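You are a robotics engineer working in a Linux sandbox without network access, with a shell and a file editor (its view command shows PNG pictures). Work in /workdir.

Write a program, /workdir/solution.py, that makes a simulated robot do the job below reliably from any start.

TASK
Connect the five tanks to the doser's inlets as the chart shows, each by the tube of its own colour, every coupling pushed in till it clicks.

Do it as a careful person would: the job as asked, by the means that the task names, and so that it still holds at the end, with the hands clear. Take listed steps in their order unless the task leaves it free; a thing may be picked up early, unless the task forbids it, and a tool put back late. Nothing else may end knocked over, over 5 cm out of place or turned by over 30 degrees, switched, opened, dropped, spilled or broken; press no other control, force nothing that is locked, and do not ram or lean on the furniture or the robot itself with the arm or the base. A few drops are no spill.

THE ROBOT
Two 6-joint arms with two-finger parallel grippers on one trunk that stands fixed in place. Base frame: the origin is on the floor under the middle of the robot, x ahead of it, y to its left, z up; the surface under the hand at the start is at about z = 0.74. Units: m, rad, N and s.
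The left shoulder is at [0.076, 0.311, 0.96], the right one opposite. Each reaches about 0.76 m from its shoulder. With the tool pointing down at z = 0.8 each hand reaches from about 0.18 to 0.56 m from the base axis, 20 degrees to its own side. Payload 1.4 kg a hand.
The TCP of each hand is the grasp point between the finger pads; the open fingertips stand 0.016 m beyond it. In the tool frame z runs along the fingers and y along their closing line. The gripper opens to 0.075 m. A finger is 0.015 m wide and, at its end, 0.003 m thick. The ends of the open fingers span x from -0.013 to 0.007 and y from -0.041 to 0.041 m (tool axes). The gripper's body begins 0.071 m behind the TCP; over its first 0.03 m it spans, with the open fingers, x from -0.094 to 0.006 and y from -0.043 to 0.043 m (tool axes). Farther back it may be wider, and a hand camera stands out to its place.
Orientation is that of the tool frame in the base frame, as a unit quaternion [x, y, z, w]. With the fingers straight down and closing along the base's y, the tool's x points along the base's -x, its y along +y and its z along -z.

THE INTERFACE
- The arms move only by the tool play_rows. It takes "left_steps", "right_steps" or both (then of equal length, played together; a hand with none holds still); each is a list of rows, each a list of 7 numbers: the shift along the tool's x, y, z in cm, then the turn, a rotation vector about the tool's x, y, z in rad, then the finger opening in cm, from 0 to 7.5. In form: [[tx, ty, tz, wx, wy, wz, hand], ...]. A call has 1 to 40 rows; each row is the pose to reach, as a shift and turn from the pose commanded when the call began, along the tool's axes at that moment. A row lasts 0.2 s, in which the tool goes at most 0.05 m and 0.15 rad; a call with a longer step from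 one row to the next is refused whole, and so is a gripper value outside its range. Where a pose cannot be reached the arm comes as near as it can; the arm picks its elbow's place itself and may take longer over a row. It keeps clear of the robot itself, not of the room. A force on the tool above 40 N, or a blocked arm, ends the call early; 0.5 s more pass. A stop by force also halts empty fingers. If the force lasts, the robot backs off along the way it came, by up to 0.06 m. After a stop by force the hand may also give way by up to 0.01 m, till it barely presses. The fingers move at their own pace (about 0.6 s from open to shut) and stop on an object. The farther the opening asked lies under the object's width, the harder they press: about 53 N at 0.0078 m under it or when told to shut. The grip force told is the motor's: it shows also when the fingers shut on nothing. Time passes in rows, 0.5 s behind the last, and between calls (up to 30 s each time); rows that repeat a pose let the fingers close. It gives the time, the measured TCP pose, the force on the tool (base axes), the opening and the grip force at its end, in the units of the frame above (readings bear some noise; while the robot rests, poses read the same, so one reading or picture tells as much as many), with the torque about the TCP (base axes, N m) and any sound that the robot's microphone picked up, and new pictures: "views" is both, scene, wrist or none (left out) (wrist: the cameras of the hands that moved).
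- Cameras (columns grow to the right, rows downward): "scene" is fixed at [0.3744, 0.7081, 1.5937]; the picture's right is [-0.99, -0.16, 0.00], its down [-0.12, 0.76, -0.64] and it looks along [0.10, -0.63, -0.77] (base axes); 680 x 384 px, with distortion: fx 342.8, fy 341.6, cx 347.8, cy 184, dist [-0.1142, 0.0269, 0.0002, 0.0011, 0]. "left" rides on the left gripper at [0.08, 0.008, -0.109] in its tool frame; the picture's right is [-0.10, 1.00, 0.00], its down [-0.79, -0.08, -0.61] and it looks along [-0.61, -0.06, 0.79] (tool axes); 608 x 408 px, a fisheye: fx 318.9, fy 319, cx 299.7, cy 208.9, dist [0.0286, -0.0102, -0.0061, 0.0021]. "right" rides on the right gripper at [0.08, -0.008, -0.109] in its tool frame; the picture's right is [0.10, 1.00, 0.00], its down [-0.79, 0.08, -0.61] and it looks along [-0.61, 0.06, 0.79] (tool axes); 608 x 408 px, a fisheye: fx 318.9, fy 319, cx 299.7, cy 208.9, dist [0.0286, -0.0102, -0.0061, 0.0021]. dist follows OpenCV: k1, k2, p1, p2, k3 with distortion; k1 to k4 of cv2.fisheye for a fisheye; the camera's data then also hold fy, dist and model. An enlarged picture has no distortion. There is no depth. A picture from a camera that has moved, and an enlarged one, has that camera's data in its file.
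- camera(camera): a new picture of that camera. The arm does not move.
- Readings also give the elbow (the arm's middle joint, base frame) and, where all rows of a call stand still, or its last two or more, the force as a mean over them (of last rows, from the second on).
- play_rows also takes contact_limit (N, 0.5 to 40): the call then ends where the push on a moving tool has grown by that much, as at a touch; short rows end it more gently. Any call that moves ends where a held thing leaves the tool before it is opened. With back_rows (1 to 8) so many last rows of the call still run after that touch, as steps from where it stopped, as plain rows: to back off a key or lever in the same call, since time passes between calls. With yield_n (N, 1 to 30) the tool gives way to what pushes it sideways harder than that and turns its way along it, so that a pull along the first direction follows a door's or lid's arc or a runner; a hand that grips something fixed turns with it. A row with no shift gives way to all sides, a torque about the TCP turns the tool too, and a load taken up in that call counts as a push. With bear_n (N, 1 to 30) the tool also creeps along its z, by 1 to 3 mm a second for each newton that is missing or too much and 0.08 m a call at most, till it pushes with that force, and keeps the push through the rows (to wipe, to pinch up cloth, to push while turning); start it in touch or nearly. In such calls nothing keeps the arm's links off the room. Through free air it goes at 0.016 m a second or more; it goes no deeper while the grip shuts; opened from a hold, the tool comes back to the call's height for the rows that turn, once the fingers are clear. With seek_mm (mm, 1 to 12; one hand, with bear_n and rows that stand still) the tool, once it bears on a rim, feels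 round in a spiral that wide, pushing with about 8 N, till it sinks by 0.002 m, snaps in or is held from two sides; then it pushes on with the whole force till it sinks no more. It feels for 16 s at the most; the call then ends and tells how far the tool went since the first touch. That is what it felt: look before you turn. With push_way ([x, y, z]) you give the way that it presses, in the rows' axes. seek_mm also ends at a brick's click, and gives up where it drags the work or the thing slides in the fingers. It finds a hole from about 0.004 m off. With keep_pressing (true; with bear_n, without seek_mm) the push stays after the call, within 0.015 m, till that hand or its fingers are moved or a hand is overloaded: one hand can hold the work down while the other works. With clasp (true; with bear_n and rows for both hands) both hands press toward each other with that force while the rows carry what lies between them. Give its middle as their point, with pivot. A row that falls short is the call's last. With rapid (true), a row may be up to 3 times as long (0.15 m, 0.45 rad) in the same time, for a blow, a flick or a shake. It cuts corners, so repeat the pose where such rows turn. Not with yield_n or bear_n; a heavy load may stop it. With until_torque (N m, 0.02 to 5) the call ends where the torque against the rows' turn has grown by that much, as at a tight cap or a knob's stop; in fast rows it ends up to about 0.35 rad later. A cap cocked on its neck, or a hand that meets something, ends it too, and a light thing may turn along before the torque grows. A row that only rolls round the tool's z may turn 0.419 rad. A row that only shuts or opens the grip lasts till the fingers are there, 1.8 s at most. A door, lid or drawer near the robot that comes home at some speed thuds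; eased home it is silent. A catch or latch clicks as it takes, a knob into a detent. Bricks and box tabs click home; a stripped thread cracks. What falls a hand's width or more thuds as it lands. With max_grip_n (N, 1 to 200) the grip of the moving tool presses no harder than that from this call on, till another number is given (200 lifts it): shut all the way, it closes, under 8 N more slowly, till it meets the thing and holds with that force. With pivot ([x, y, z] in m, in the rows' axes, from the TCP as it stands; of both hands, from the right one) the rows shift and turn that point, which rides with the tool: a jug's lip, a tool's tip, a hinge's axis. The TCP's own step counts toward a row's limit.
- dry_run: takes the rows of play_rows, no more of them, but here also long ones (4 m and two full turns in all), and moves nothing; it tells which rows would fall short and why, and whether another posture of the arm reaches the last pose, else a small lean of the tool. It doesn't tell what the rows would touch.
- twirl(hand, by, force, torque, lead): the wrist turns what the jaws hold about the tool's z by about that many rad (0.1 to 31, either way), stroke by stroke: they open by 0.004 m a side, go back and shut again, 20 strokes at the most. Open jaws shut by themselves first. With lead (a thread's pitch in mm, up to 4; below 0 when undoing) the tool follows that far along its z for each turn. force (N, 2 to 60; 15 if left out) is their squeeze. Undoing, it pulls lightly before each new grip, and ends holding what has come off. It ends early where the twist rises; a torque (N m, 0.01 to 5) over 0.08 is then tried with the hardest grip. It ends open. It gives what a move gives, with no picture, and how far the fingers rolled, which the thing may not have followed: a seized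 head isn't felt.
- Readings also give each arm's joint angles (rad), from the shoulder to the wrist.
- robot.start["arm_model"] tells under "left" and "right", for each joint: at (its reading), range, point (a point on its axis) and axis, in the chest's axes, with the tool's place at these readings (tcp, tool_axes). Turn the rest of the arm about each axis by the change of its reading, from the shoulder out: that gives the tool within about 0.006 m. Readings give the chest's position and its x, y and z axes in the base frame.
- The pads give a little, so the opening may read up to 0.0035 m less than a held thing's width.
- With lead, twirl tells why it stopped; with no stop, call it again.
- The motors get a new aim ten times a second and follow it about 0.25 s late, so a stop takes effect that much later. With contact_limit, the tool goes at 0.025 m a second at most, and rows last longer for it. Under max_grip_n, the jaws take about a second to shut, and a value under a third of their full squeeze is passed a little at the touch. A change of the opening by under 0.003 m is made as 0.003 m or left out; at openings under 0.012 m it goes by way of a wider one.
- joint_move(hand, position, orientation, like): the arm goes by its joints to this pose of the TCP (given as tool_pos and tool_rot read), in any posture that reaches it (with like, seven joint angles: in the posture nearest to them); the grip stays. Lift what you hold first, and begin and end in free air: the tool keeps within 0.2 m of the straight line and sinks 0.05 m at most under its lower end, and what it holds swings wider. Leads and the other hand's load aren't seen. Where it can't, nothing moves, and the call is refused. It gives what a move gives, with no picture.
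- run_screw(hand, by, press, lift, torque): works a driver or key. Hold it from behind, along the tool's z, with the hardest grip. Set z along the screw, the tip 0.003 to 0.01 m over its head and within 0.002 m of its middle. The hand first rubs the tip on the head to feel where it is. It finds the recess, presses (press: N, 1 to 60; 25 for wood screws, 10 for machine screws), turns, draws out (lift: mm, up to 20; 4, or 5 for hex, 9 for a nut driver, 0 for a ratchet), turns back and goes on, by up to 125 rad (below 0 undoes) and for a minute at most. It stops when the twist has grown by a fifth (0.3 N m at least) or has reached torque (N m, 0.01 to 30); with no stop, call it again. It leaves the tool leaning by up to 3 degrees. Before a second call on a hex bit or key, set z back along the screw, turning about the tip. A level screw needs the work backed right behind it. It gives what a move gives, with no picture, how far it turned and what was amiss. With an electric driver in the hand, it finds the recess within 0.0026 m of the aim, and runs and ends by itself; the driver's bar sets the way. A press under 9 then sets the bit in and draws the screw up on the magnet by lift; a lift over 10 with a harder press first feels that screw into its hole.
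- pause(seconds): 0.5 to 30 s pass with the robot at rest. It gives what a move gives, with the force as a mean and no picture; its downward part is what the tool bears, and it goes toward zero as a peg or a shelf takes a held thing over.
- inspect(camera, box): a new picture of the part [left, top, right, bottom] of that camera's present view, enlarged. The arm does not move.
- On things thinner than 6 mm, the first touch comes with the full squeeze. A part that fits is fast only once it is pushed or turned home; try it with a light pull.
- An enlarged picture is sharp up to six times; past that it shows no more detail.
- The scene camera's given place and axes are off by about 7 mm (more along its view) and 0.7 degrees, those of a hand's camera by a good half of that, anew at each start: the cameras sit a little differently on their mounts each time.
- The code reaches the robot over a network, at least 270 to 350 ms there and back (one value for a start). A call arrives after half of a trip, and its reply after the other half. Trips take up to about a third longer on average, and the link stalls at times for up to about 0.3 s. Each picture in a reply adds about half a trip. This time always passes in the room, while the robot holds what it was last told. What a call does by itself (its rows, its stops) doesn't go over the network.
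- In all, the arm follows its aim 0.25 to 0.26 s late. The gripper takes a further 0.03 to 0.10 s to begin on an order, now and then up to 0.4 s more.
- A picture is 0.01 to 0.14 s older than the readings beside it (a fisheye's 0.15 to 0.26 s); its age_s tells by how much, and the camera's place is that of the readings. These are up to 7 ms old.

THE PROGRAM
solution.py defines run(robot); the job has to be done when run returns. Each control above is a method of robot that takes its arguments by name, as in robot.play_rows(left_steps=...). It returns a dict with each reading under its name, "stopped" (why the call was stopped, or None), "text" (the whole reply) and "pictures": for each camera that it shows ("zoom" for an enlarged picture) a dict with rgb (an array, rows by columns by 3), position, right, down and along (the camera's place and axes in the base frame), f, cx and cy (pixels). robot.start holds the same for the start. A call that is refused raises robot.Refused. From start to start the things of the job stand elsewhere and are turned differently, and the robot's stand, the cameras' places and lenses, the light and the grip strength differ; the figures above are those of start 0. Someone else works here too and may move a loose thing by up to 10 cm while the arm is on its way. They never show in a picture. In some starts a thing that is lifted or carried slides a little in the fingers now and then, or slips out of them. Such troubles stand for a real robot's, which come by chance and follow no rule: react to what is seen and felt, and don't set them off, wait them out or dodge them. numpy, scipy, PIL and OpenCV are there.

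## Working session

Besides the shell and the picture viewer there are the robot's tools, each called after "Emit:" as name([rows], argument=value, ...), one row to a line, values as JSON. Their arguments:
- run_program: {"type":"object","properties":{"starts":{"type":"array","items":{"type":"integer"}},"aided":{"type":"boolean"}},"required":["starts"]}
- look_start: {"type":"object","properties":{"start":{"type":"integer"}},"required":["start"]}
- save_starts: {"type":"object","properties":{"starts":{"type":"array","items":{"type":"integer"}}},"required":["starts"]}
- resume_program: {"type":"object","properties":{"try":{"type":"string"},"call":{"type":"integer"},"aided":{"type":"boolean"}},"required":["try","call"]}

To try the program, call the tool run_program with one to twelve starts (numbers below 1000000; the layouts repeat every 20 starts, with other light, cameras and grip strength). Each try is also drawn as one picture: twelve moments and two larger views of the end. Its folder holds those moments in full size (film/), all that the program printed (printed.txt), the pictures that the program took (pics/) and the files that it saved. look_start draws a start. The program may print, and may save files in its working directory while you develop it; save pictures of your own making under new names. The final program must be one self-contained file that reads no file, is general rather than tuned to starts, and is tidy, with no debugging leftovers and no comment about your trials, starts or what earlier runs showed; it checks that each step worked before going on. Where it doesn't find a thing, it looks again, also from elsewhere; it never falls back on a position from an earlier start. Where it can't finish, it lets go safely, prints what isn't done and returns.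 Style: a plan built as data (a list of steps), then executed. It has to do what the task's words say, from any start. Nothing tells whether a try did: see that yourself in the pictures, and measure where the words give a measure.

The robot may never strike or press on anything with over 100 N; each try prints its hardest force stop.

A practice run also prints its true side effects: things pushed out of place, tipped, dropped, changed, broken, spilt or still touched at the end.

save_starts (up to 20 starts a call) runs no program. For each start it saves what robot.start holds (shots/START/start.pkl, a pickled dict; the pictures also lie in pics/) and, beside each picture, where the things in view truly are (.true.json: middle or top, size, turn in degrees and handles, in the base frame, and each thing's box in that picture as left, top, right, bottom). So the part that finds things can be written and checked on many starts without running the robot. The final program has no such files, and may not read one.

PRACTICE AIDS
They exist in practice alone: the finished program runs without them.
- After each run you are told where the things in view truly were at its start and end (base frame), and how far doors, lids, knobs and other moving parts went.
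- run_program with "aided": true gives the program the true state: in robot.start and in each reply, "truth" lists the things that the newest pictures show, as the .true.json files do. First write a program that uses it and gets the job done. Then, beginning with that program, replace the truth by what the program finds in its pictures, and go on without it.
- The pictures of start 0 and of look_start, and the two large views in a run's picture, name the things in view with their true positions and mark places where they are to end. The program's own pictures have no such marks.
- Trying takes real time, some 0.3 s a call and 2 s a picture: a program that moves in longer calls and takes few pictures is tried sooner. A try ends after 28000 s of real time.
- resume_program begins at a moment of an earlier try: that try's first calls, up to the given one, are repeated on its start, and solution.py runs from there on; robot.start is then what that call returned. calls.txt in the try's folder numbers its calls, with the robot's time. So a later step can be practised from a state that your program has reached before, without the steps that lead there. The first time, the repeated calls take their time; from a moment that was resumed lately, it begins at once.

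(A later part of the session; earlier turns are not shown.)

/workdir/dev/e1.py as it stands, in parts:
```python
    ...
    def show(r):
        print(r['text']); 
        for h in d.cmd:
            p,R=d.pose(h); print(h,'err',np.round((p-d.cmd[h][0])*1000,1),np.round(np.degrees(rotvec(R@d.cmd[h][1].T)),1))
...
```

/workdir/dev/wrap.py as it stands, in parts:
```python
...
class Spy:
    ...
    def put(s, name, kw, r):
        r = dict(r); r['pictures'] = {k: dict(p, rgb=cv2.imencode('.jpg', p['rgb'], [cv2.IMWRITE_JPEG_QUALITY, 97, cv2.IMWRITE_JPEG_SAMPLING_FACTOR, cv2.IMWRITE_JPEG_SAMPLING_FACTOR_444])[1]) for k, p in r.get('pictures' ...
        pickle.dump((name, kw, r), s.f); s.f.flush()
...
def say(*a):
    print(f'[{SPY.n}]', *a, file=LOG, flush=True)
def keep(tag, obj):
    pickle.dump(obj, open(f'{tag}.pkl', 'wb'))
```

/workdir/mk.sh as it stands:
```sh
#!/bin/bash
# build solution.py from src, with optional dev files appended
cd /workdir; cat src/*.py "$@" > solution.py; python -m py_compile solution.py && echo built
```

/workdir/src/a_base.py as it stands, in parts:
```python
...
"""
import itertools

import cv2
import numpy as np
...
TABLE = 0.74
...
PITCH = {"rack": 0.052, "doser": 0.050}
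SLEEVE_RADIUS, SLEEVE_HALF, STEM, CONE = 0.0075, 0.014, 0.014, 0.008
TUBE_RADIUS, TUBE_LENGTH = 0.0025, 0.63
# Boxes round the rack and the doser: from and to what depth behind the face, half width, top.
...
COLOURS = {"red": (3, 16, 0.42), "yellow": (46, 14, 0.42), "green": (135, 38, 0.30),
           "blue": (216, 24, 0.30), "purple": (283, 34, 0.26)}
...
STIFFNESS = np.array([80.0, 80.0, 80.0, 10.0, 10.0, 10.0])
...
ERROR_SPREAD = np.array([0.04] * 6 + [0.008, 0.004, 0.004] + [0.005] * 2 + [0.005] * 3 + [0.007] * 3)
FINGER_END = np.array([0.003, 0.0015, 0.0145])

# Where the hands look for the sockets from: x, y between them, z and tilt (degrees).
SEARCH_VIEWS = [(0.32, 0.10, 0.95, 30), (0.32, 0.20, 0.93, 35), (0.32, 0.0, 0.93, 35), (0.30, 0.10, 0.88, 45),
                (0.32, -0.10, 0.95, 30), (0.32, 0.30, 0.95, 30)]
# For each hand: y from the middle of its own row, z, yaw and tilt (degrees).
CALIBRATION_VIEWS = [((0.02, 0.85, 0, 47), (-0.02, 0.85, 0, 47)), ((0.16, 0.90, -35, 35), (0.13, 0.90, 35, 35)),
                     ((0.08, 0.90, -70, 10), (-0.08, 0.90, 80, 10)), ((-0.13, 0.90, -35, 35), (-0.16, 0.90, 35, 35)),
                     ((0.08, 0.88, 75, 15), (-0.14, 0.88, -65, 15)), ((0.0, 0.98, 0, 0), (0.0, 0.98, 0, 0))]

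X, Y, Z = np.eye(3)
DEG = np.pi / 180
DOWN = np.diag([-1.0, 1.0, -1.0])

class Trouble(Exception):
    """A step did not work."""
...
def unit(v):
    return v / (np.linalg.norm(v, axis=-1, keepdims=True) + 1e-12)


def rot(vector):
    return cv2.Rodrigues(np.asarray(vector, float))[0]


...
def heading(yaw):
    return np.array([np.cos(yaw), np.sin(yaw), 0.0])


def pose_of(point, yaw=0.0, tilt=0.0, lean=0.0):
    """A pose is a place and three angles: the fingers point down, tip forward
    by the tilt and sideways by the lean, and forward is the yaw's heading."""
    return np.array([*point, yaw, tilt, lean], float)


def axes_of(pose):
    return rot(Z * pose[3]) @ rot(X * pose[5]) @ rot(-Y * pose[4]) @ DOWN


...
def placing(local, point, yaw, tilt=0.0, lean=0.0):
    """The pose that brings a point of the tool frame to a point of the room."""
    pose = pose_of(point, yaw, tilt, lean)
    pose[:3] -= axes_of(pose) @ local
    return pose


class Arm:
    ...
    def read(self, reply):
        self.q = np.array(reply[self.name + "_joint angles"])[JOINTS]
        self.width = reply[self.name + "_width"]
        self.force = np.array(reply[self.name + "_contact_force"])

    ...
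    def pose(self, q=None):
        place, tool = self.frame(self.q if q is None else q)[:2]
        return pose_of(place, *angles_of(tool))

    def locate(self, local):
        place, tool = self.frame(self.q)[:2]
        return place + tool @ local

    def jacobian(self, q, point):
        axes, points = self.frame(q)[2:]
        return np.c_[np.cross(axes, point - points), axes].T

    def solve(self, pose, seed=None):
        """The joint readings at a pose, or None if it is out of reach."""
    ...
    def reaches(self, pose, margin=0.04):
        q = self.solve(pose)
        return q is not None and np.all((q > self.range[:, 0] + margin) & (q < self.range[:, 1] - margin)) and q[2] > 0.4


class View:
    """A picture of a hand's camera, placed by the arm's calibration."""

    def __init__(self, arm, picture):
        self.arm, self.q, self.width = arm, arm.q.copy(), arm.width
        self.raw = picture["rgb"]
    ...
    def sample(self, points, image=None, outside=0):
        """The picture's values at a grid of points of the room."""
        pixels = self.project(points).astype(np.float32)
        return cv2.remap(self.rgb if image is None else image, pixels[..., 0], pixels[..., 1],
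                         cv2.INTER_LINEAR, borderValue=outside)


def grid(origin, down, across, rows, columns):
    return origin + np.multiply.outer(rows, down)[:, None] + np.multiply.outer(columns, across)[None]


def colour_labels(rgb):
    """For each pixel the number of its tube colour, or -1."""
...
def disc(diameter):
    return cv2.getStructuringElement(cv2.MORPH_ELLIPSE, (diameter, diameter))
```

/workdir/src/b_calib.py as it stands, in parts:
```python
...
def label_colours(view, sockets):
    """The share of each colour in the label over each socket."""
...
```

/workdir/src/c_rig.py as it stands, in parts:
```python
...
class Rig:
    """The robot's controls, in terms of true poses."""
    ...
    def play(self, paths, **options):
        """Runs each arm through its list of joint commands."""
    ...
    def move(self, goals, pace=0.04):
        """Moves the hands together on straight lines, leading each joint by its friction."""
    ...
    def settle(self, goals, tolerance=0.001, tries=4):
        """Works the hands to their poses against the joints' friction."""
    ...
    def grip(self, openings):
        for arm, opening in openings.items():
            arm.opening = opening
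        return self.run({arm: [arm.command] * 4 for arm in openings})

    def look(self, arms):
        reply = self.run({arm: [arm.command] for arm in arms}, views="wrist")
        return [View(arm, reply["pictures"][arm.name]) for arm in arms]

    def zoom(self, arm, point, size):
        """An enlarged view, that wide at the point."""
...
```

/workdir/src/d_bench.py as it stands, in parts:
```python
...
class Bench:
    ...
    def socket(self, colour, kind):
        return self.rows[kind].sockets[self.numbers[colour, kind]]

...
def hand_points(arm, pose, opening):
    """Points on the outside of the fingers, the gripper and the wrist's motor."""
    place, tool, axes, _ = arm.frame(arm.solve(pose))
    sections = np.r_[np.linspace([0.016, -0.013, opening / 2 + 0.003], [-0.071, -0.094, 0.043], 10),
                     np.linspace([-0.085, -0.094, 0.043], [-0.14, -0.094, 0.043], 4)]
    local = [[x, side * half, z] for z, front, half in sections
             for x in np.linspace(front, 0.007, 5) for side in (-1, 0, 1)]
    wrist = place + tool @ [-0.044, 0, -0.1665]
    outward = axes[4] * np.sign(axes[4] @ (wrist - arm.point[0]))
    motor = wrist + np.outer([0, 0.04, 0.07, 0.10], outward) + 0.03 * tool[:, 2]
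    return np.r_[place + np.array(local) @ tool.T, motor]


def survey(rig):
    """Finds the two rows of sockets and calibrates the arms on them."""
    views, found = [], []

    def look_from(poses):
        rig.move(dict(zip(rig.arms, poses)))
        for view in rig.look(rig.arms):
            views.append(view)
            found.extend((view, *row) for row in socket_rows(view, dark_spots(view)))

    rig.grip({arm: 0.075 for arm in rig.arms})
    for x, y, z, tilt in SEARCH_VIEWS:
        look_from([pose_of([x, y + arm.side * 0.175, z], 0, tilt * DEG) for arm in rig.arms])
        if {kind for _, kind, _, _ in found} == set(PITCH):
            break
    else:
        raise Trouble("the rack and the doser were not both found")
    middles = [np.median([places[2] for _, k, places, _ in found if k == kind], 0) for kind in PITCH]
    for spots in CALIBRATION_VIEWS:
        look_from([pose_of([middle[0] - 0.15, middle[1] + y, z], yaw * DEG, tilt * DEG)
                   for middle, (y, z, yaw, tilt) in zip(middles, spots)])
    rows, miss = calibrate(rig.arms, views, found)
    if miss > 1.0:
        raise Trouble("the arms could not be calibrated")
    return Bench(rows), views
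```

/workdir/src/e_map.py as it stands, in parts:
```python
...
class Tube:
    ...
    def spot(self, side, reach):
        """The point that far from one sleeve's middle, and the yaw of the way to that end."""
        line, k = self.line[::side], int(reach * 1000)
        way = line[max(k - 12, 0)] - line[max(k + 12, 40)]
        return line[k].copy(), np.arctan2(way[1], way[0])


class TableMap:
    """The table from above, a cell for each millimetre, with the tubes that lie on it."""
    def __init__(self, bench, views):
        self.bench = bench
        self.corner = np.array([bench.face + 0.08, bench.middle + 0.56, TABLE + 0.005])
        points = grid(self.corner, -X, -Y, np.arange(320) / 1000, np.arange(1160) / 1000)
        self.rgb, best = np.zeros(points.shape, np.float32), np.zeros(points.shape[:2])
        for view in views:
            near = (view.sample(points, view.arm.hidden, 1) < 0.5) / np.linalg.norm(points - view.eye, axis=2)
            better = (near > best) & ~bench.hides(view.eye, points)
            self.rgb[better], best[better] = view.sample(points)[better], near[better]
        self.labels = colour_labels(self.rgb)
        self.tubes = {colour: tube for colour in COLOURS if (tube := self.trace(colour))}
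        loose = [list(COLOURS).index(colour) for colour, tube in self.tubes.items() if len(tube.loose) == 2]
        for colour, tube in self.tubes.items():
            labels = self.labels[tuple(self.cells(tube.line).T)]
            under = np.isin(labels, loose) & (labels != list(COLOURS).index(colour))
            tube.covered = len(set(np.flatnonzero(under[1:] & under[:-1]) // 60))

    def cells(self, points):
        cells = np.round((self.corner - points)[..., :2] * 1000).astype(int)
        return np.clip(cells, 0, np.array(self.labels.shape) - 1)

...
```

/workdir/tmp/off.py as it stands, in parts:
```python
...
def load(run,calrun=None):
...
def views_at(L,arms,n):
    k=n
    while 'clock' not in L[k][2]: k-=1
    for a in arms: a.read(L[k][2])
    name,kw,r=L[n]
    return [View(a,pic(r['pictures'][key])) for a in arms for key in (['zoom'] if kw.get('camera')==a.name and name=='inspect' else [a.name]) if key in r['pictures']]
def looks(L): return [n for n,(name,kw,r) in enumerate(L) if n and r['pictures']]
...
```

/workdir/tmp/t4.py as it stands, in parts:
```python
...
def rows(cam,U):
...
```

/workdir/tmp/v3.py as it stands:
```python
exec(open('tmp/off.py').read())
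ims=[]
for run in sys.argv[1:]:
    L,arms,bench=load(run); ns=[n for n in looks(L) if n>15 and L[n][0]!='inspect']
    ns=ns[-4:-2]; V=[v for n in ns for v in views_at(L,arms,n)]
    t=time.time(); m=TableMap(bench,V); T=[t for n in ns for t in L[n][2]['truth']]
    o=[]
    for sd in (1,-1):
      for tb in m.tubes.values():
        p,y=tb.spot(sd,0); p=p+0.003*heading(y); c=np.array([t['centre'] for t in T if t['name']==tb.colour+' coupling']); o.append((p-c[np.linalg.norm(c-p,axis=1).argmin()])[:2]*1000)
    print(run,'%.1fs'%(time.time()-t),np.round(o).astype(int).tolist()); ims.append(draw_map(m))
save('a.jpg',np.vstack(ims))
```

View /workdir/tmp/a.jpg

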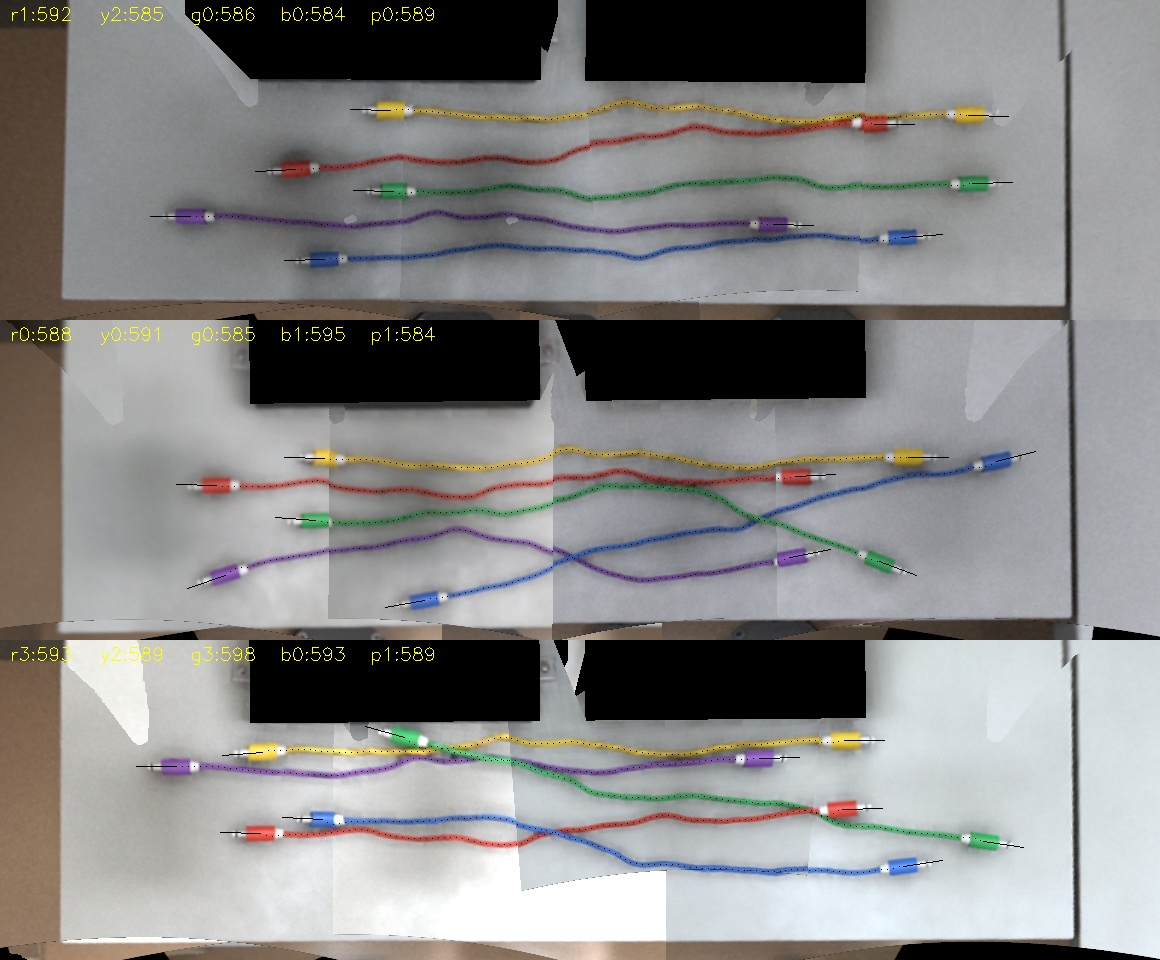

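```bash
cd /workdir; python - <<'E'
s=open('/workdir/src/a_base.py').read()
s=s.replace("TUBE_RADIUS, TUBE_LENGTH = 0.0025, 0.63","TUBE_RADIUS, TUBE_LENGTH = 0.0025, 0.585")
a=s.index("# Where the hands look for"); b=s.index("X, Y, Z = np.eye(3)")
s=s[:a]+'''# Where the hands look for the sockets from: x, y between them, z and tilt (degrees).
SEARCH_VIEWS = [(0.32, 0.10, 0.94, 45), (0.32, 0.20, 0.92, 47), (0.32, 0.0, 0.92, 47), (0.30, 0.10, 0.88, 55),
                (0.32, -0.10, 0.94, 45), (0.32, 0.30, 0.94, 45)]
# For each hand: how far before the face, y from the middle of its own row, z, yaw and tilt (degrees).
CALIBRATION_VIEWS = [((0.11, 0.0, 0.87, 0, 50), (0.11, 0.0, 0.87, 0, 50)),
                     ((0.15, 0.20, 0.92, -25, 47), (0.13, 0.22, 0.91, 15, 47)),
                     ((0.14, 0.04, 0.98, 0, 20), (0.14, 0.02, 0.98, 0, 20)),
                     ((0.13, -0.24, 0.91, -15, 47), (0.15, -0.20, 0.92, 25, 47)),
                     ((0.18, -0.12, 0.95, -5, 32), (0.18, -0.10, 0.95, 10, 32))]

'''+s[b:]
s=s.replace('''and q[2] > 0.4

''','''and q[2] > 0.4

    def nearest(self, pose):
        """The pose, drawn in toward the shoulder till it is within reach."""
        easy = np.r_[pose[0], self.side * 0.3, 0.9, pose[3:]]
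        return next((step for step in np.linspace(pose, easy, 25) if self.reaches(step)), easy)

''')
open('/workdir/src/a_base.py','w').write(s)
s=open('/workdir/src/d_bench.py').read()
s=s.replace('''        look_from([pose_of([middle[0] - 0.15, middle[1] + y, z], yaw * DEG, tilt * DEG)
                   for middle, (y, z, yaw, tilt) in zip(middles, spots)])''','''        look_from([pose_of([middle[0] - back, middle[1] + y, z], yaw * DEG, tilt * DEG)
                   for middle, (back, y, z, yaw, tilt) in zip(middles, spots)])''')
s=s.replace("rig.move(dict(zip(rig.arms, poses)))","rig.move({arm: arm.nearest(pose) for arm, pose in zip(rig.arms, poses)})")
open('/workdir/src/d_bench.py','w').write(s)
s=open('/workdir/src/e_map.py').read()
a=s.index("        for colour, tube in self.tubes.items():\n            labels"); b=s.index("    def cells(")
s=s[:a]+'''        for colour, tube in self.tubes.items():
            own = cv2.dilate((self.labels == list(COLOURS).index(colour)).astype(np.uint8), disc(3))
            under = (np.isin(self.labels, loose) & (own == 0))[tuple(self.cells(tube.line[28:-28]).T)]
            places = np.flatnonzero(under[1:] & under[:-1])
            tube.covered = (np.diff(places, prepend=-99) > 25).sum()

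'''+s[b:]
open('/workdir/src/e_map.py','w').write(s)
E
cat > src/f_sight.py <<'E'


# -------------------------------------------------------------- close looks

def chroma(rgb, colour):
    """How strongly each pixel shows the colour."""
    red, green, blue = cv2.split(rgb)
    return {"red": red - np.maximum(green, blue) - np.abs(green - blue),
            "yellow": np.minimum(red, 1.3 * green) - blue,
            "green": green - np.maximum(red, blue),
            "blue": np.minimum(blue - red, 2.5 * (green - red) + 8),
            "purple": np.minimum(1.5 * (red - green), blue - green)}[colour]


def outline(eye, middle, axis):
    """Points on a sleeve's visible outline, their outward normals and their places along the axis."""
    across = unit(np.cross(axis, Z))
    angles = np.linspace(0, 2 * np.pi, 48, endpoint=False)
    spokes = np.outer(np.cos(angles), across) + np.outer(np.sin(angles), np.cross(axis, across))
    parts = []
    for end in (-1, 1):
        rim = middle + end * (SLEEVE_HALF - BEVEL) * axis + (SLEEVE_RADIUS - BEVEL) * spokes
        normal = unit(np.cross(np.cross(axis, spokes), rim - eye))
        normal *= np.sign((normal * (spokes + end * axis)).sum(1))[:, None]
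        seen = ((spokes * (rim - eye)).sum(1) < 0) != (end * (rim - eye) @ axis < 0)
        parts.append(np.c_[rim + BEVEL * normal, normal, np.full(48, end * (SLEEVE_HALF - BEVEL))][seen])
    aside = np.cross(axis, np.cross(eye - middle, axis))
    share, places = SLEEVE_RADIUS / np.linalg.norm(aside), np.linspace(-0.012, 0.012, 12)
    for side in (-1, 1) if share < 0.7 else ():
        normal = unit(aside) * share + side * np.cross(axis, unit(aside)) * np.sqrt(1 - share ** 2)
        parts.append(np.c_[middle + np.outer(places, axis) + SLEEVE_RADIUS * normal, np.tile(normal, (12, 1)), places])
    parts = np.concatenate(parts)
    for place, radius in BEYOND_SLEEVE:
        rays, ball = unit(parts[:, :3] - eye), middle + place * axis - eye
        behind = rays @ ball < np.linalg.norm(parts[:, :3] - eye, axis=1) + 0.001
        parts = parts[~behind | (np.linalg.norm(np.cross(rays, ball), axis=1) > radius)]
    return parts[:, :3], parts[:, 3:6], parts[:, 6]


def fit_sleeve(view, colour, middle, axis, expected):
    """Fits a sleeve to the edges of its colour. Gives its middle, its axis and the share of its outline that agrees."""
    image = cv2.GaussianBlur(chroma(view.rgb, colour), (0, 0), 0.8)
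    pixel = np.linalg.norm(middle - view.eye) / view.focal[0]
    for reach in (0.004, 0.0025, 0.0015, 0.001, 0.0007):
        points, normals, places = outline(view.eye, middle, axis)
        steps = np.linspace(-1, 1, 41) * max(reach, 2.5 * pixel)
        profiles = view.sample(points[:, None] + steps[:, None] * normals[:, None], image)
        fall = -gaussian_filter1d(profiles, 1.5, axis=1, order=1, mode="nearest")
        edge = (fall * np.exp(-0.5 * (steps / steps[-1]) ** 2)).argmax(1)
        strength = fall[np.arange(len(edge)), edge]
        weight = np.clip(strength / max(np.percentile(strength, 75), 0.2), 0, 1) * (edge % 40 > 0)
        rays = unit(points + steps[edge, None] * normals - view.eye)
        normals = unit(normals - rays * (normals * rays).sum(1, keepdims=True))
        noise = max(0.5 * pixel, 0.0001, reach / 8)

        def gaps(values):
            slant = normals @ unit(values[3:])
            extent = places * slant + (SLEEVE_RADIUS - BEVEL) * np.sqrt(1 - slant ** 2) + BEVEL
            return (normals @ (values[:3] - view.eye) + extent) / noise

        def misses(values):
            robust = 0.5 * weight * np.sign(gaps(values)) * 1.5 * np.sqrt(np.log1p((gaps(values) / 1.5) ** 2))
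            return np.r_[robust, expected(values[:3], unit(values[3:])), 100 * (values[3:] @ values[3:] - 1)]

        values = least_squares(misses, np.r_[middle, axis], method="lm", x_scale=[0.001] * 3 + [0.05] * 3).x
        middle, axis = values[:3], unit(values[3:])
    return middle, axis, np.mean((np.abs(gaps(values)) < 2.5) & (weight > 0.25))


def patch_of(view, colour, point, yaw):
    """The colour's mask on a level patch round the point, and the patch's points."""
    steps = np.arange(-0.04, 0.04, 0.0005)
    points = grid(point, heading(yaw), heading(yaw + np.pi / 2), steps, steps)
    return colour_labels(view.sample(points)) == list(COLOURS).index(colour), points


def sight_sleeve(view, colour, point, yaw):
    """The middle and the yaw of a sleeve that lies near the point."""
    mask, points = patch_of(view, colour, point, yaw)
    thick = cv2.GaussianBlur(mask.astype(np.float32), (0, 0), 10)
    if thick.max() < 0.5:
        raise Trouble(f"the {colour} coupling is not where it was")
    guess = points[thick > 0.8 * thick.max()].mean(0)

    def expected(middle, axis):
        return np.r_[(middle - guess) / [0.01, 0.01, 0.003], (axis - heading(yaw)) / [0.3, 0.3, 0.04]]

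    middle, axis, agrees = max((fit_sleeve(view, colour, guess, heading(yaw + turn), expected)
                                for turn in (0, -0.25, 0.25)), key=lambda fit: fit[2])
    if agrees < 0.4:
        raise Trouble(f"the {colour} coupling is not clearly seen")
    return middle, np.arctan2(axis[1], axis[0])


def sight_tube(view, colour, point, yaw):
    """The point of a tube's line that is next to the given one, and the yaw there."""
    mask, points = patch_of(view, colour, point, yaw)
    along, aside = ((points[mask] - point) @ rot(Z * yaw))[:, :2].T
    near = (np.abs(along) < 0.016) & (np.abs(aside) < 0.025)
    for band in (0.01, 0.005, 0.004):
        if near.sum() < 200:
            raise Trouble(f"the {colour} tube is not where it was")
        slope, offset = np.polyfit(along[near], aside[near], 1)
        near = (np.abs(along) < 0.016) & (np.abs(aside - slope * along - offset) < band)
    return point + offset * heading(yaw + np.pi / 2), yaw + np.arctan(slope)


def sight_held(view, colour):
    """The middle and the axis, in the tool frame, of the sleeve that the fingers hold ready for plugging."""
    aim = np.array([-np.cos(PLUG_TILT), 0, np.sin(PLUG_TILT)])
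    up = np.cross(aim, Y) * np.sign(-np.cross(aim, Y)[2])
    steps = np.arange(-0.016, 0.016, 0.0004)
    rear = HELD - 0.4 * SLEEVE_HALF * aim
    points = grid(rear, up, Y, steps, steps)
    mask = colour_labels(view.sample(view.tcp + points @ view.tool.T)) == list(COLOURS).index(colour)
    if mask.sum() < 400:
        raise Trouble(f"the {colour} coupling is not in the hand")
    wide = mask.sum(1) > 0.7 * mask.sum(1).max()
    guess = HELD + up * (steps[wide].max() - 0.0055)

    def expected(middle, axis):
        off, slant = (middle - view.tcp) @ view.tool - guess, axis @ view.tool
        return np.array([off @ aim / 0.003, off[1] / 0.004, off @ up / 0.004, slant[1] / 0.02, slant @ up / 0.08])

    middle, axis, agrees = fit_sleeve(view, colour, view.tcp + view.tool @ guess, view.tool @ aim, expected)
    if agrees < 0.4:
        raise Trouble(f"the {colour} coupling is not clearly seen in the hand")
    return (middle - view.tcp) @ view.tool, axis @ view.tool


def sight_hole(view, row, socket):
    """The middle of the socket's hole, on the face."""
    steps = np.arange(-0.016, 0.016, 0.0002)
    points = grid(socket, Z, row.leftward, steps, steps)
    grey = cv2.GaussianBlur(view.sample(points).mean(2), (0, 0), 1.5)
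    radii = np.hypot(*np.meshgrid(*[np.arange(-28, 29) * 0.0002] * 2))
    match = cv2.matchTemplate(grey, np.clip((radii - 0.003) / 0.0008, 0, 1).astype(np.float32), cv2.TM_CCOEFF_NORMED)
    best = np.unravel_index(match.argmax(), match.shape)
    if match[best] < 0.6:
        raise Trouble(f"the hole in the {row.kind} is not seen")
    return points[best[0] + 28, best[1] + 28]
E
python - <<'E'
s=open('/workdir/src/a_base.py').read()
s=s.replace("SLEEVE_RADIUS, SLEEVE_HALF, STEM, CONE = 0.0075, 0.014, 0.014, 0.008\n","""SLEEVE_RADIUS, SLEEVE_HALF, BEVEL, STEM, CONE = 0.0075, 0.014, 0.0008, 0.014, 0.008
# The stem, the cone and the tube as balls on a sleeve's axis: place and radius.
BEYOND_SLEEVE = [(0.015, 0.0035), (0.018, 0.0035), (0.022, 0.0035), (0.026, 0.0035), (-0.015, 0.005),
                 (-0.018, 0.0048), (-0.022, 0.0042), (-0.026, 0.004), (-0.031, 0.004)]
""")
s=s.replace("FINGER_END = np.array([0.003, 0.0015, 0.0145])\n","""FINGER_END = np.array([0.003, 0.0015, 0.0145])
# The tilt at which the gripper clears the tanks while it plugs, and a sleeve's place in the tool frame then.
PLUG_TILT = np.radians(47)
HELD = np.array([-0.001, 0.0, 0.014])
""")
open('/workdir/src/a_base.py','w').write(s)
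E
python tmp/v3.py 013_start10 013_start12 013_start14; ls runs/009_start0/pics | head -80 | tr '\n' ' '
```

```text
013_start10 1.9s [[-1, -4], [-1, -6], [-2, -5], [-1, -5], [-1, -1], [-6, -4], [-7, -4], [-7, -4], [-7, -2], [-3, -4]]
013_start12 1.9s [[-7, 5], [-7, 7], [-5, 3], [-8, 6], [-9, 3], [2, 6], [2, 3], [2, 4], [4, 1], [1, 6]]
013_start14 1.9s [[4, -2], [4, -1], [6, 2], [4, 0], [5, 0], [5, -4], [7, -3], [7, -7], [5, -6], [7, -3]]
000_left.json 000_left.png 000_right.json 000_right.png 000_scene.json 000_scene.png 001_left.json 001_left.png 005_left.json 005_left.png 006_left.json 006_left.png 006_scene.json 006_scene.png 007_zoom.json 007_zoom.png 008_left.json 008_left.png 009_left.json 009_left.png 009_scene.json 009_scene.png 010_left.json 010_left.png 010_scene.json 010_scene.png 011_right.json 011_right.png 012_left.json 012_left.png 014_left.json 014_left.png 015_left.json 015_left.png 016_left.json 016_left.png 017_left.json 017_left.png 019_left.json 019_left.png 020_left.json 020_left.png 021_left.json 021_left.png 022_left.json 022_left.png 024_left.json 024_left.png 025_left.json 025_left.png 026_left.json 026_left.png 027_left.json 027_left.png 029_left.json 029_left.png 030_zoom.json 030_zoom.png 031_zoom.json 031_zoom.png 032_left.json 032_left.png 033_left.json 033_left.png 035_left.json 035_left.png 036_left.json 036_left.png 037_left.json 037_left.png 038_left.json 038_left.png 040_left.json 040_left.png 041_left.json 041_left.png 042_left.json 042_left.png 043_left.json 043_left.png 
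```

```bash
cd /workdir; python - <<'E'
s=open('/workdir/src/f_sight.py').read()
s=s.replace('''    aim = np.array([-np.cos(PLUG_TILT), 0, np.sin(PLUG_TILT)])
    up = np.cross(aim, Y) * np.sign(-np.cross(aim, Y)[2])
''','''    aim, _, up = axes_of(pose_of(HELD, 0, PLUG_TILT))
''')
a=s.index("def patch_of("); b=s.index("def sight_tube(")
s=s[:a]+'''def patch_of(view, colour, point, yaw, size):
    """The colour's mask on a level patch round the point, and the patch's points."""
    steps = np.arange(-size / 2, size / 2, 0.0005)
    points = grid(point, heading(yaw), heading(yaw + np.pi / 2), steps, steps)
    return colour_labels(view.sample(points)) == list(COLOURS).index(colour), points


def sight_sleeve(view, colour, point, yaw, size):
    """The middle and the yaw of a sleeve that lies near the point."""
    mask, points = patch_of(view, colour, point, yaw, size)
    thick = cv2.GaussianBlur(mask.astype(np.float32), (0, 0), 12, borderType=cv2.BORDER_CONSTANT)
    if thick.max() < 0.5:
        raise Trouble(f"the {colour} coupling is not where it was")
    guess = points[thick > 0.85 * thick.max()].mean(0)

    def expected(middle, axis):
        return np.r_[(middle - guess) / [0.01, 0.01, 0.003], (axis - heading(yaw)) / [0.3, 0.3, 0.04]]

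    middle, axis, agrees = max((fit_sleeve(view, colour, guess, heading(yaw + turn), expected)
                                for turn in (0, -0.25, 0.25)), key=lambda fit: fit[2])
    if agrees < 0.4:
        raise Trouble(f"the {colour} coupling is not clearly seen")
    return middle, np.arctan2(axis[1], axis[0])


'''+s[b:]
s=s.replace('''def sight_tube(view, colour, point, yaw):''','''def sight_tube(view, colour, point, yaw, size):''').replace('''    mask, points = patch_of(view, colour, point, yaw)
    along''','''    mask, points = patch_of(view, colour, point, yaw, size)
    along''')
open('/workdir/src/f_sight.py','w').write(s)
s=open('/workdir/src/d_bench.py').read()
s=s.replace('''    wrist = place +''','''    local += [arm.mount[0] + [0.012, side * 0.015, 0] for side in (-1, 0, 1)]
    wrist = place +''').replace("the fingers, the gripper and the wrist's motor","the fingers, the gripper, the camera and the wrist's motor")
open('/workdir/src/d_bench.py','w').write(s)
E
cat > src/g_grasp.py <<'E'


# ------------------------------------------------------------------ grasps

@dataclass
class Grasp:
    """A way to take one end of a tube from the table."""
    colour: str
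    point: np.ndarray
    yaw: float
    reach: float = 0.0  # from the sleeve's middle along the tube
    flipped: bool = False  # the hand faces the tube's middle
    tilt: float = 0.0
    lean: float = 0.0
    opening: float = 0.034
    cost: float = 0.0

    @property
    def radius(self):
        return TUBE_RADIUS if self.reach else SLEEVE_RADIUS

    def pose(self, height=0.0):
        """The hand's pose with the open fingers that high over the table."""
        local = HELD if self.tilt else np.array([-0.002, 0, FINGERTIP - self.radius])
        yaw = (self.yaw + np.pi * self.flipped + np.pi) % (2 * np.pi) - np.pi
        pose = placing(local, self.point, yaw, self.tilt, self.lean)
        back = rot(Z * yaw) @ rot(X * self.lean) @ Z
        pose[:3] += back * (height + (self.opening / 2 + 0.003) * abs(np.tan(self.lean)))
        return pose

    def clearance(self, arm, bench):
        """How far the hand stays from solid things on its way down; below zero if it cannot go there."""
        poses = [self.pose(height) for height in (0, HOVER)]
        if not all(arm.reaches(pose, 0.08) for pose in poses):
            return -1.0
        return min(bench.clearance(hand_points(arm, pose, self.opening)) for pose in poses)


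def side_gap(foreign, point, yaw, length=0.016):
    """How far to the side of a point the nearest foreign thing lies."""
    along, aside = ((foreign - point) @ rot(Z * yaw))[:, :2].T
    return np.abs(aside[np.abs(along) < length]).min(initial=0.05)


def best_grasp(arm, tube, table, failed):
    """The grasp of this hand's end with the most room, away from the spots where one has failed."""
    foreign, options = table.foreign(tube.colour), []
    for reach in (0.0, *np.arange(0.04, 0.21, 0.01)):
        point, yaw = tube.spot(arm.side, reach)
        grasp = Grasp(tube.colour, point, yaw, reach)
        point[2] = TABLE + grasp.radius
        room = side_gap(foreign, point, yaw) - grasp.radius
        grasp.opening = 2 * (grasp.radius + np.clip(room / 2 - 0.0015, 0.0035, 0.009))
        grasp.cost = (15 * reach + (reach > 0) + 500 * max(0.012 - room, 0) + 1000 * max(0.006 - room, 0)
                      + 3 * sum(np.linalg.norm(point - spot) < 0.015 for spot in failed))
        for flipped, lean in itertools.product((False, True), (0, 10) if reach else (0, 10, 20)):
            away = -np.sign(np.sin(yaw)) * (-1 if flipped else 1)
            options.append(replace(grasp, flipped=flipped, lean=away * lean * DEG,
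                                   cost=grasp.cost + 0.4 * flipped + 0.05 * lean))
        if not reach:
            options.append(replace(grasp, tilt=PLUG_TILT, cost=grasp.cost - 1))
    best = None
    for option in sorted(options, key=lambda option: option.cost):
        if best and option.cost >= best.cost:
            break
        clearance = option.clearance(arm, table.bench)
        option.cost += 200 * max(0.014 - clearance, 0)
        if clearance > 0.003 and not (best and best.cost < option.cost):
            best = option
    return best


def resting_place(arm, table):
    """A free spot where the held end can be put down and its sleeve taken again, ready for plugging."""
    bench, held, foreign, options = table.bench, arm.held, table.foreign(arm.held.colour), []
    for back, out, turn in itertools.product(np.arange(0.07, 0.185, 0.01), np.arange(0.2, 0.56, 0.02), (0, 12)):
        point = np.array([bench.face - back, bench.middle + arm.side * out, TABLE + SLEEVE_RADIUS])
        yaw = arm.side * (90 - turn) * DEG
        room = min(side_gap(foreign, point, yaw, 0.035), side_gap(foreign, point - held.reach * heading(yaw), yaw))
        cost = 200 * max(0.035 - room, 0) + 4 * out + 12 * abs(back - 0.12) + 0.04 * turn
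        if SIDE_LIMITS[0] < point[1] and point[1] - bench.middle < SIDE_LIMITS[1]:
            options.append((cost + 10 * max(0.34 - out, 0) * bool(bench.plugged), point, yaw))
    for _, point, yaw in sorted(options, key=lambda option: option[0]):
        again = Grasp(held.colour, point, yaw, tilt=PLUG_TILT)
        down = replace(held, point=point - held.reach * heading(yaw) + (held.radius - SLEEVE_RADIUS) * Z,
                       yaw=yaw, lean=0.0)
        inner = replace(again, point=point - 0.02 * heading(yaw), yaw=yaw + arm.side * 8 * DEG)
        if min(grasp.clearance(arm, bench) for grasp in (inner, again, down)) > 0.012:
            return down, again
    raise Trouble(f"there is no place to put the {held.colour} tube down")


def carrying(arm, point, yaw):
    """The pose that holds the grasped point there, with the end turned as near to the yaw as the wrist allows."""
    for turn in sorted(np.arange(-90, 91, 10), key=abs):
        pose = replace(arm.held, point=point, yaw=yaw + turn * DEG, lean=0.0).pose()
        if arm.reaches(pose, 0.08):
            return pose
    return arm.nearest(replace(arm.held, point=point, yaw=yaw, lean=0.0).pose())
E
cat > src/h_job.py <<'E'


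# ----------------------------------------------------------------- the job

class Job:
    """The steps of the job. Each checks itself and raises Trouble if it did not work."""

    def __init__(self, robot):
        self.rig = Rig(robot)
        self.arms = self.rig.arms
        self.bench = self.table = None
        self.failed = []

    @property
    def holding(self):
        return [arm for arm in self.arms if arm.held]

    def rise(self, arms, height):
        """Takes hands that are lower straight up and clear of the panels."""
        goals = {arm: arm.pose() for arm in arms if arm.pose()[2] < height - 0.01}
        for pose in goals.values():
            pose[[0, 2]] = min(pose[0], self.bench.face - 0.06), height
        if goals:
            self.rig.move({arm: arm.nearest(pose) for arm, pose in goals.items()})

    def travel(self, goals):
        """Brings empty hands to their poses by way of the free air over the tubes."""
        self.rise(goals, 0.88)
        above = {arm: pose.copy() for arm, pose in goals.items()}
        for pose in above.values():
            pose[[0, 2]] = min(pose[0], self.bench.face - 0.10), max(pose[2], 0.88)
        self.rig.move({arm: arm.nearest(pose) for arm, pose in above.items()})
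        self.rig.move(goals, 0.03)

    def find_sockets(self):
        self.bench, views = survey(self.rig)
        rack = self.bench.rows["rack"]
        shares = sum(label_colours(view, rack.sockets) for view in views if view.arm is self.arms[0])
        for number, index in zip(*linear_sum_assignment(-shares)):
            self.bench.numbers[list(COLOURS)[index], "rack"] = number

    def map_table(self):
        self.rise(self.arms, 0.9)
        views = []
        for arm in self.arms:
            arm.opening = 0.075
        for shift in (0.11, -0.11):
            self.rig.move({arm: arm.nearest(pose_of([self.bench.face - 0.14, self.bench.middle + shift + arm.side * 0.22,
                                                     0.97], 0, -2 * DEG)) for arm in self.arms})
            views += self.rig.look(self.arms)
        self.table = TableMap(self.bench, views)

    def choose(self):
        """The grasps for the tube that is best taken next."""
        options = []
        for tube in self.table.tubes.values():
            grasps = {arm: best_grasp(arm, tube, self.table, self.failed) for arm in self.arms if arm.side in tube.loose}
            if all(grasps.values()):
                gap = self.bench.face - np.r_[tube.line[:100, 0], tube.line[-100:, 0]].max()
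                cost = (sum(max(grasp.cost - 2, 0) for grasp in grasps.values()) + 3 * tube.covered
                        + 25 * min(gap, 0.08) - 20 * (len(grasps) == 1))
                options.append((cost, grasps))
        if not options:
            raise Trouble("no tube can be taken")
        return min(options, key=lambda option: option[0])[1]

    def take(self, grasps, stray=0.02):
        """Aims each hand at its end, which may lie that far from where it is expected, and grips it."""
        rig, expected = self.rig, {arm: grasp.point for arm, grasp in grasps.items()}
        self.failed += expected.values()
        for arm, grasp in grasps.items():
            arm.opening = grasp.opening
        self.travel({arm: grasp.pose(HOVER) for arm, grasp in grasps.items()})
        for size, height in ((0.05 + 2 * stray, HOVER), (0.07, 0.02)):
            for arm, grasp in grasps.items():
                sight = sight_tube if grasp.reach else sight_sleeve
                grasp.point, grasp.yaw = sight(rig.zoom(arm, grasp.point, size), grasp.colour, grasp.point, grasp.yaw, size)
                if np.linalg.norm(grasp.point - expected[arm]) > stray or grasp.clearance(arm, self.bench) < 0:
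                    raise Trouble(f"the {grasp.colour} tube has moved")
            rig.move({arm: grasp.pose(height) for arm, grasp in grasps.items()}, 0.02)
            rig.settle({arm: grasp.pose(height) for arm, grasp in grasps.items()}, 0.0015, 2)
        rig.move({arm: grasp.pose(-0.007) for arm, grasp in grasps.items()}, 0.006)
        rig.grip({arm: 0.0 for arm in grasps})
        for arm, grasp in grasps.items():
            arm.held = grasp
        self.check_hold()
        rig.move({arm: grasp.pose(0.02) for arm, grasp in grasps.items()}, 0.015)
        self.check_hold()
        del self.failed[-len(grasps):]

    def check_hold(self):
        for arm in self.holding:
            if not -0.0038 < arm.width - 2 * arm.held.radius < 0.001:
                raise Trouble(f"the {arm.name} hand does not hold the {arm.held.colour} tube")

    def span(self):
        """The length of the tube between the two hands."""
        return TUBE_LENGTH - sum(arm.held.reach for arm in self.holding)

    def lift(self):
        """Takes the tube up and back, so that whatever lies on it slides off."""
        middle = np.mean([arm.held.point[1] for arm in self.holding])
        for back, height, share, yaw in ((0.11, 0.81, 0.93, 90), (0.15, 0.95, 0.88, 70), (0.24, 0.98, 0.85, 60)):
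            self.rig.move({arm: carrying(arm, np.array([min(arm.held.point[0], self.bench.face - back),
                                                        middle + arm.side * share * self.span() / 2, height]),
                                         arm.side * yaw * DEG) for arm in self.holding}, 0.02)
            self.check_hold()

    def regrasp(self, arm):
        """Puts one end down, with the other hand following, and takes its sleeve ready for plugging."""
        rig, other = self.rig, self.rig.other(arm)
        down, again = resting_place(arm, self.table)
        for height in (0.15, 0.03):
            goals = {arm: down.pose(height)}
            if other.held:
                point = down.point - 0.92 * self.span() * heading(down.yaw)
                goals[other] = carrying(other, np.r_[point[:2], TABLE + 0.08 + 0.6 * height], down.yaw - arm.side * np.pi)
            rig.move(goals, 0.025)
        self.check_hold()
        rig.move({arm: down.pose(-0.003)}, 0.008)
        rig.grip({arm: down.opening + 0.004})
        arm.held = None
        rig.move({arm: down.pose(HOVER)}, 0.02)
        self.take({arm: again}, 0.06)

    def ready(self, arm, back, height, tip=None, tilt=PLUG_TILT):
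        """The pose that holds the stem's tip that far before its socket and that high over it."""
        row = self.bench.rows[ROW_OF[arm.name]]
        point = self.bench.socket(arm.held.colour, row.kind) - back * row.inward + height * Z
        return placing(HELD, point - (SLEEVE_HALF + STEM) * row.inward, row.yaw, tilt)

    def present(self):
        """Turns both ends to their sockets, high enough for the loop to clear the table."""
        goals = {arm: arm.pose() for arm in self.holding}
        for pose in goals.values():
            pose[2] = max(pose[2], 0.90)
        self.rig.move({arm: arm.nearest(pose) for arm, pose in goals.items()}, 0.025)
        for back, height in ((0.03, 0.15), (0.03, 0.0)):
            self.rig.move({arm: self.ready(arm, back, height) for arm in self.holding}, 0.025)
            self.check_hold()

    def aim(self, arm):
        """Brings the stem's tip before its hole; gives the tip in the tool frame and the hole."""
        rig, colour, row = self.rig, arm.held.colour, self.bench.rows[ROW_OF[arm.name]]
        hole = self.bench.socket(colour, row.kind)
        middle, axis = sight_held(rig.zoom(arm, arm.locate(HELD), 0.055), colour)
        for attempt in range(6):
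            tilt = np.clip(np.arctan2(axis[2], -axis[0]), PLUG_TILT - 4 * DEG, PLUG_TILT + 8 * DEG)
            tip = middle + (SLEEVE_HALF + STEM) * axis
            pose = placing(tip, hole - STANDOFF * row.inward - DIP * Z, row.yaw, tilt)
            if not attempt:
                rig.move({arm: pose}, 0.01)
            rig.settle({arm: pose}, 0.0006, 2)
            view = rig.zoom(arm, hole - DIP * Z / 2, 0.06)
            middle, axis = sight_held(view, colour)
            hole = sight_hole(view, row, hole)
            tip = middle + (SLEEVE_HALF + STEM) * axis
            if abs((arm.locate(tip) - hole) @ row.leftward) < 0.0008:
                break
        rig.settle({arm: placing(tip, hole - STANDOFF * row.inward, row.yaw, tilt)}, 0.0007, 4)
        return tip, hole

    def push(self, arm, tip, hole):
        """Pushes the stem in, with each joint commanded as far beyond its place as the force bends it."""
        inward = self.bench.rows[ROW_OF[arm.name]].inward
        slope, start = arm.jacobian(arm.q, arm.locate(tip)), arm.command
        advance, bend = np.linalg.solve(slope, np.r_[inward, 0, 0, 0]), slope[:3].T @ inward / STIFFNESS

        def press(steps):
            reply = self.rig.play({arm: [start + advance * (STANDOFF + depth) + bend * force for depth, force in steps]})
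            return "snap" in reply["text"], (arm.locate(tip) - hole) @ inward

        clicked, depth = press([(-0.003, 0.7), (0, 1.5), (0.003, 2.5), (0.006, 3.5), (0.008, 5), (0.008, 7), (0.008, 7)])
        if depth > 0.002:
            for most in (24, 28, 32):
                if not clicked:
                    forces = [*np.arange(most, 8, -3)[::-1], most, most, *np.arange(most - 5, 0, -5), 0]
                    clicked, depth = press([(0.011, force) for force in forces])
        return clicked

    def plug(self, arm):
        colour, kind = arm.held.colour, ROW_OF[arm.name]
        for _ in range(4):
            if self.push(arm, *self.aim(arm)):
                break
            self.rig.move({arm: self.ready(arm, 0.02, 0.0)}, 0.008)
            self.check_hold()
        else:
            raise Trouble(f"the {colour} coupling did not click into the {kind}")
        self.bench.plugged.add((colour, kind))
        self.rig.grip({arm: 0.026})
        arm.held = None
        away = arm.pose()
        away[:3] -= 0.05 * axes_of(away)[:, 2] - 0.02 * Z
        self.rig.move({arm: away}, 0.015)

    def plan_tube(self):
        grasps = self.choose()
        return [(self.take, grasps), (self.lift,),
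                *[(self.regrasp, arm) for arm, grasp in grasps.items() if not grasp.tilt],
                (self.present,), *[(self.plug, arm) for arm in grasps]]
E
python - <<'E'
s=open('/workdir/src/a_base.py').read()
s=s.replace("import itertools\n","import itertools\nfrom dataclasses import dataclass, replace\n")
s=s.replace("HELD = np.array([-0.001, 0.0, 0.014])\n","""HELD = np.array([-0.001, 0.0, 0.014])
FINGERTIP = 0.016
HOVER = 0.05
# A stem is aimed from this far before its hole and this far under it, where the camera sees over the sleeve.
STANDOFF, DIP = 0.006, 0.011
# Ends are put down no farther right than this y, and no farther left than this from the middle of the bench.
SIDE_LIMITS = -0.50, 0.44
ROW_OF = {"left": "rack", "right": "doser"}
""")
open('/workdir/src/a_base.py','w').write(s)
E
cat >> dev/wrap.py <<'E'
import os
def spy_on(owner, name, show):
    f = getattr(owner, name) if owner else globals()[name]
    def g(*a, **k):
        try: r = f(*a, **k)
        except Trouble as e:
            say(name, 'TROUBLE', e); raise
        t = show(r, *a, **k)
        if t is not None: say(name, *t)
        return r
    setattr(owner, name, g) if owner else globals().__setitem__(name, g)
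def tr(colour, near):
    c = [t for t in getattr(SPY, 'truth', []) if t['name'] == colour + ' coupling']
    if not c: return None
    t = min(c, key=lambda t: np.linalg.norm(np.array(t['centre']) - near))
    return (np.array(t['centre']) * 1000).astype(int).tolist(), t['yaw'], t['tilt']
def gs(g): return f'{g.colour} {(g.point[:2]*1000).astype(int)} yaw {g.yaw/DEG:.0f} reach {g.reach*100:.0f} {"F" if g.flipped else ""} t{g.tilt/DEG:.0f} l{g.lean/DEG:.0f} o{g.opening*1000:.0f} c{g.cost:.1f}'
spy_on(None, 'sight_sleeve', lambda r, v, c, p, y, s: (v.arm.name[0], r[0] * 1000, round(r[1] / DEG), 'true', tr(c, r[0])))
spy_on(None, 'sight_tube', lambda r, v, c, p, y, s: (v.arm.name[0], (r[0] - p) * 1000, round((r[1] - y) / DEG)))
spy_on(None, 'sight_held', lambda r, v, c: (r[0] * 1000, 'tilt %.1f yaw %.1f' % (np.arctan2(r[1][2], -r[1][0]) / DEG, r[1][1] / DEG), 'at', (v.tcp + v.tool @ (r[0] + 0.003 * r[1])) * 1000, 'true', tr(c, v.tcp)))
spy_on(None, 'sight_hole', lambda r, v, row, s: (r * 1000,))
spy_on(None, 'resting_place', lambda r, a, t: (gs(r[1]),))
spy_on(Job, 'choose', lambda r, j: ([gs(g) for g in r.values()], {c: (t.covered, len(t.line)) for c, t in j.table.tubes.items()}))
spy_on(Rig, 'grip', lambda r, rig, o: ([(a.name[0], a.width, a.pose()[:3] * 1000, round(a.pose()[4] / DEG, 1)) for a in o],) if 0.0 in o.values() else None)
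spy_on(Job, 'push', lambda r, j, a, tip, hole: (r, (a.locate(tip) - hole) * 1000, tr(a.held.colour, hole)))
spy_on(Job, 'aim', lambda r, j, a: ((a.locate(r[0]) - r[1]) * 1000, tr(a.held.colour, r[1])))
def save_cal(j):
    keep('cal', ([a.error for a in j.arms], {k: r.values for k, r in j.bench.rows.items()}, [a.balance for a in j.arms], [a.hidden for a in j.arms]))
    say([r.values * [1000, 1000, 1000, 57.3] for r in j.bench.rows.values()])
    for a in j.arms: say(a.error * np.r_[[57.3] * 6, [1000] * 3, 57.3, 57.3, [1000] * 3, [57.3] * 3])
spy_on(Job, 'find_sockets', lambda r, j: save_cal(j))
def shot(tag=''):
    r = SPY.r.camera(camera='scene'); SPY.n += 1; SPY.put('camera', {'tag': tag}, r)
E
cat > dev/e12.py <<'E'
_mv = Rig.move
def run(robot):
    global SPY
    SPY = Spy(robot); job = Job(SPY)
    job.find_sockets()
    for c,n in dict(green=2,yellow=1,blue=4,red=5,purple=3).items(): job.bench.numbers[c,'doser']=n-1
    try:
        for k in range(2):
            job.map_table()
            for step,*args in job.plan_tube():
                say('==',step.__name__); step(*args); shot(step.__name__)
        job.map_table()
    except Trouble as e:
        say('END',e); print(e); shot('end')
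E
./mk.sh dev/wrap.py dev/e12.py
cat > tmp/v4.py <<'E'
exec(open('tmp/off.py').read())
def gs(g): return f'{g.colour} {(g.point[:2]*1000).astype(int)} yaw {g.yaw/DEG:.0f} reach {g.reach*100:.0f} {"F" if g.flipped else ""} t{g.tilt/DEG:.0f} l{g.lean/DEG:.0f} o{g.opening*1000:.0f} c{g.cost:.1f}' if g else None
for run in sys.argv[1:]:
    L,arms,bench=load(run); ns=[n for n in looks(L) if n>15 and L[n][0]!='inspect']
    ns=ns[-4:-2]; V=[v for n in ns for v in views_at(L,arms,n)]
    m=TableMap(bench,V); t=time.time()
    for tb in m.tubes.values():
        G=[best_grasp(a,tb,m,[]) for a in arms]; print(tb.covered,[gs(g) for g in G])
    for a,g in zip(arms,G): a.held=g; print(gs(resting_place(a,m)[1]))
    print(time.time()-t)
E
python tmp/v4.py 013_start14
```

```text
built
1 ['red [395 347] yaw 89 reach 0  t47 l0 o33 c-1.0', 'red [ 409 -127] yaw -88 reach 11  t0 l0 o14 c2.7']
1 ['yellow [476 345] yaw 94 reach 0  t0 l-20 o22 c3.3', 'yellow [ 488 -236] yaw -90 reach 0  t0 l20 o33 c3.0']
1 ['green [468  99] yaw 78 reach 11 F t0 l10 o17 c3.6', 'green [ 388 -375] yaw -99 reach 0  t47 l0 o33 c-1.0']
0 ['blue [408 187] yaw 92 reach 10  t0 l-0 o15 c2.5', 'blue [ 362 -294] yaw -81 reach 0  t47 l0 o33 c-1.0']
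1 ['purple [462 431] yaw 90 reach 0  t0 l-0 o33 c0.0', 'purple [457  -1] yaw -83 reach 15 F t0 l-10 o17 c4.2']
purple [388 427] yaw 90 reach 0  t47 l0 o34 c0.0
purple [ 438 -452] yaw -90 reach 0  t47 l0 o34 c0.0
0.4965803623199463
```

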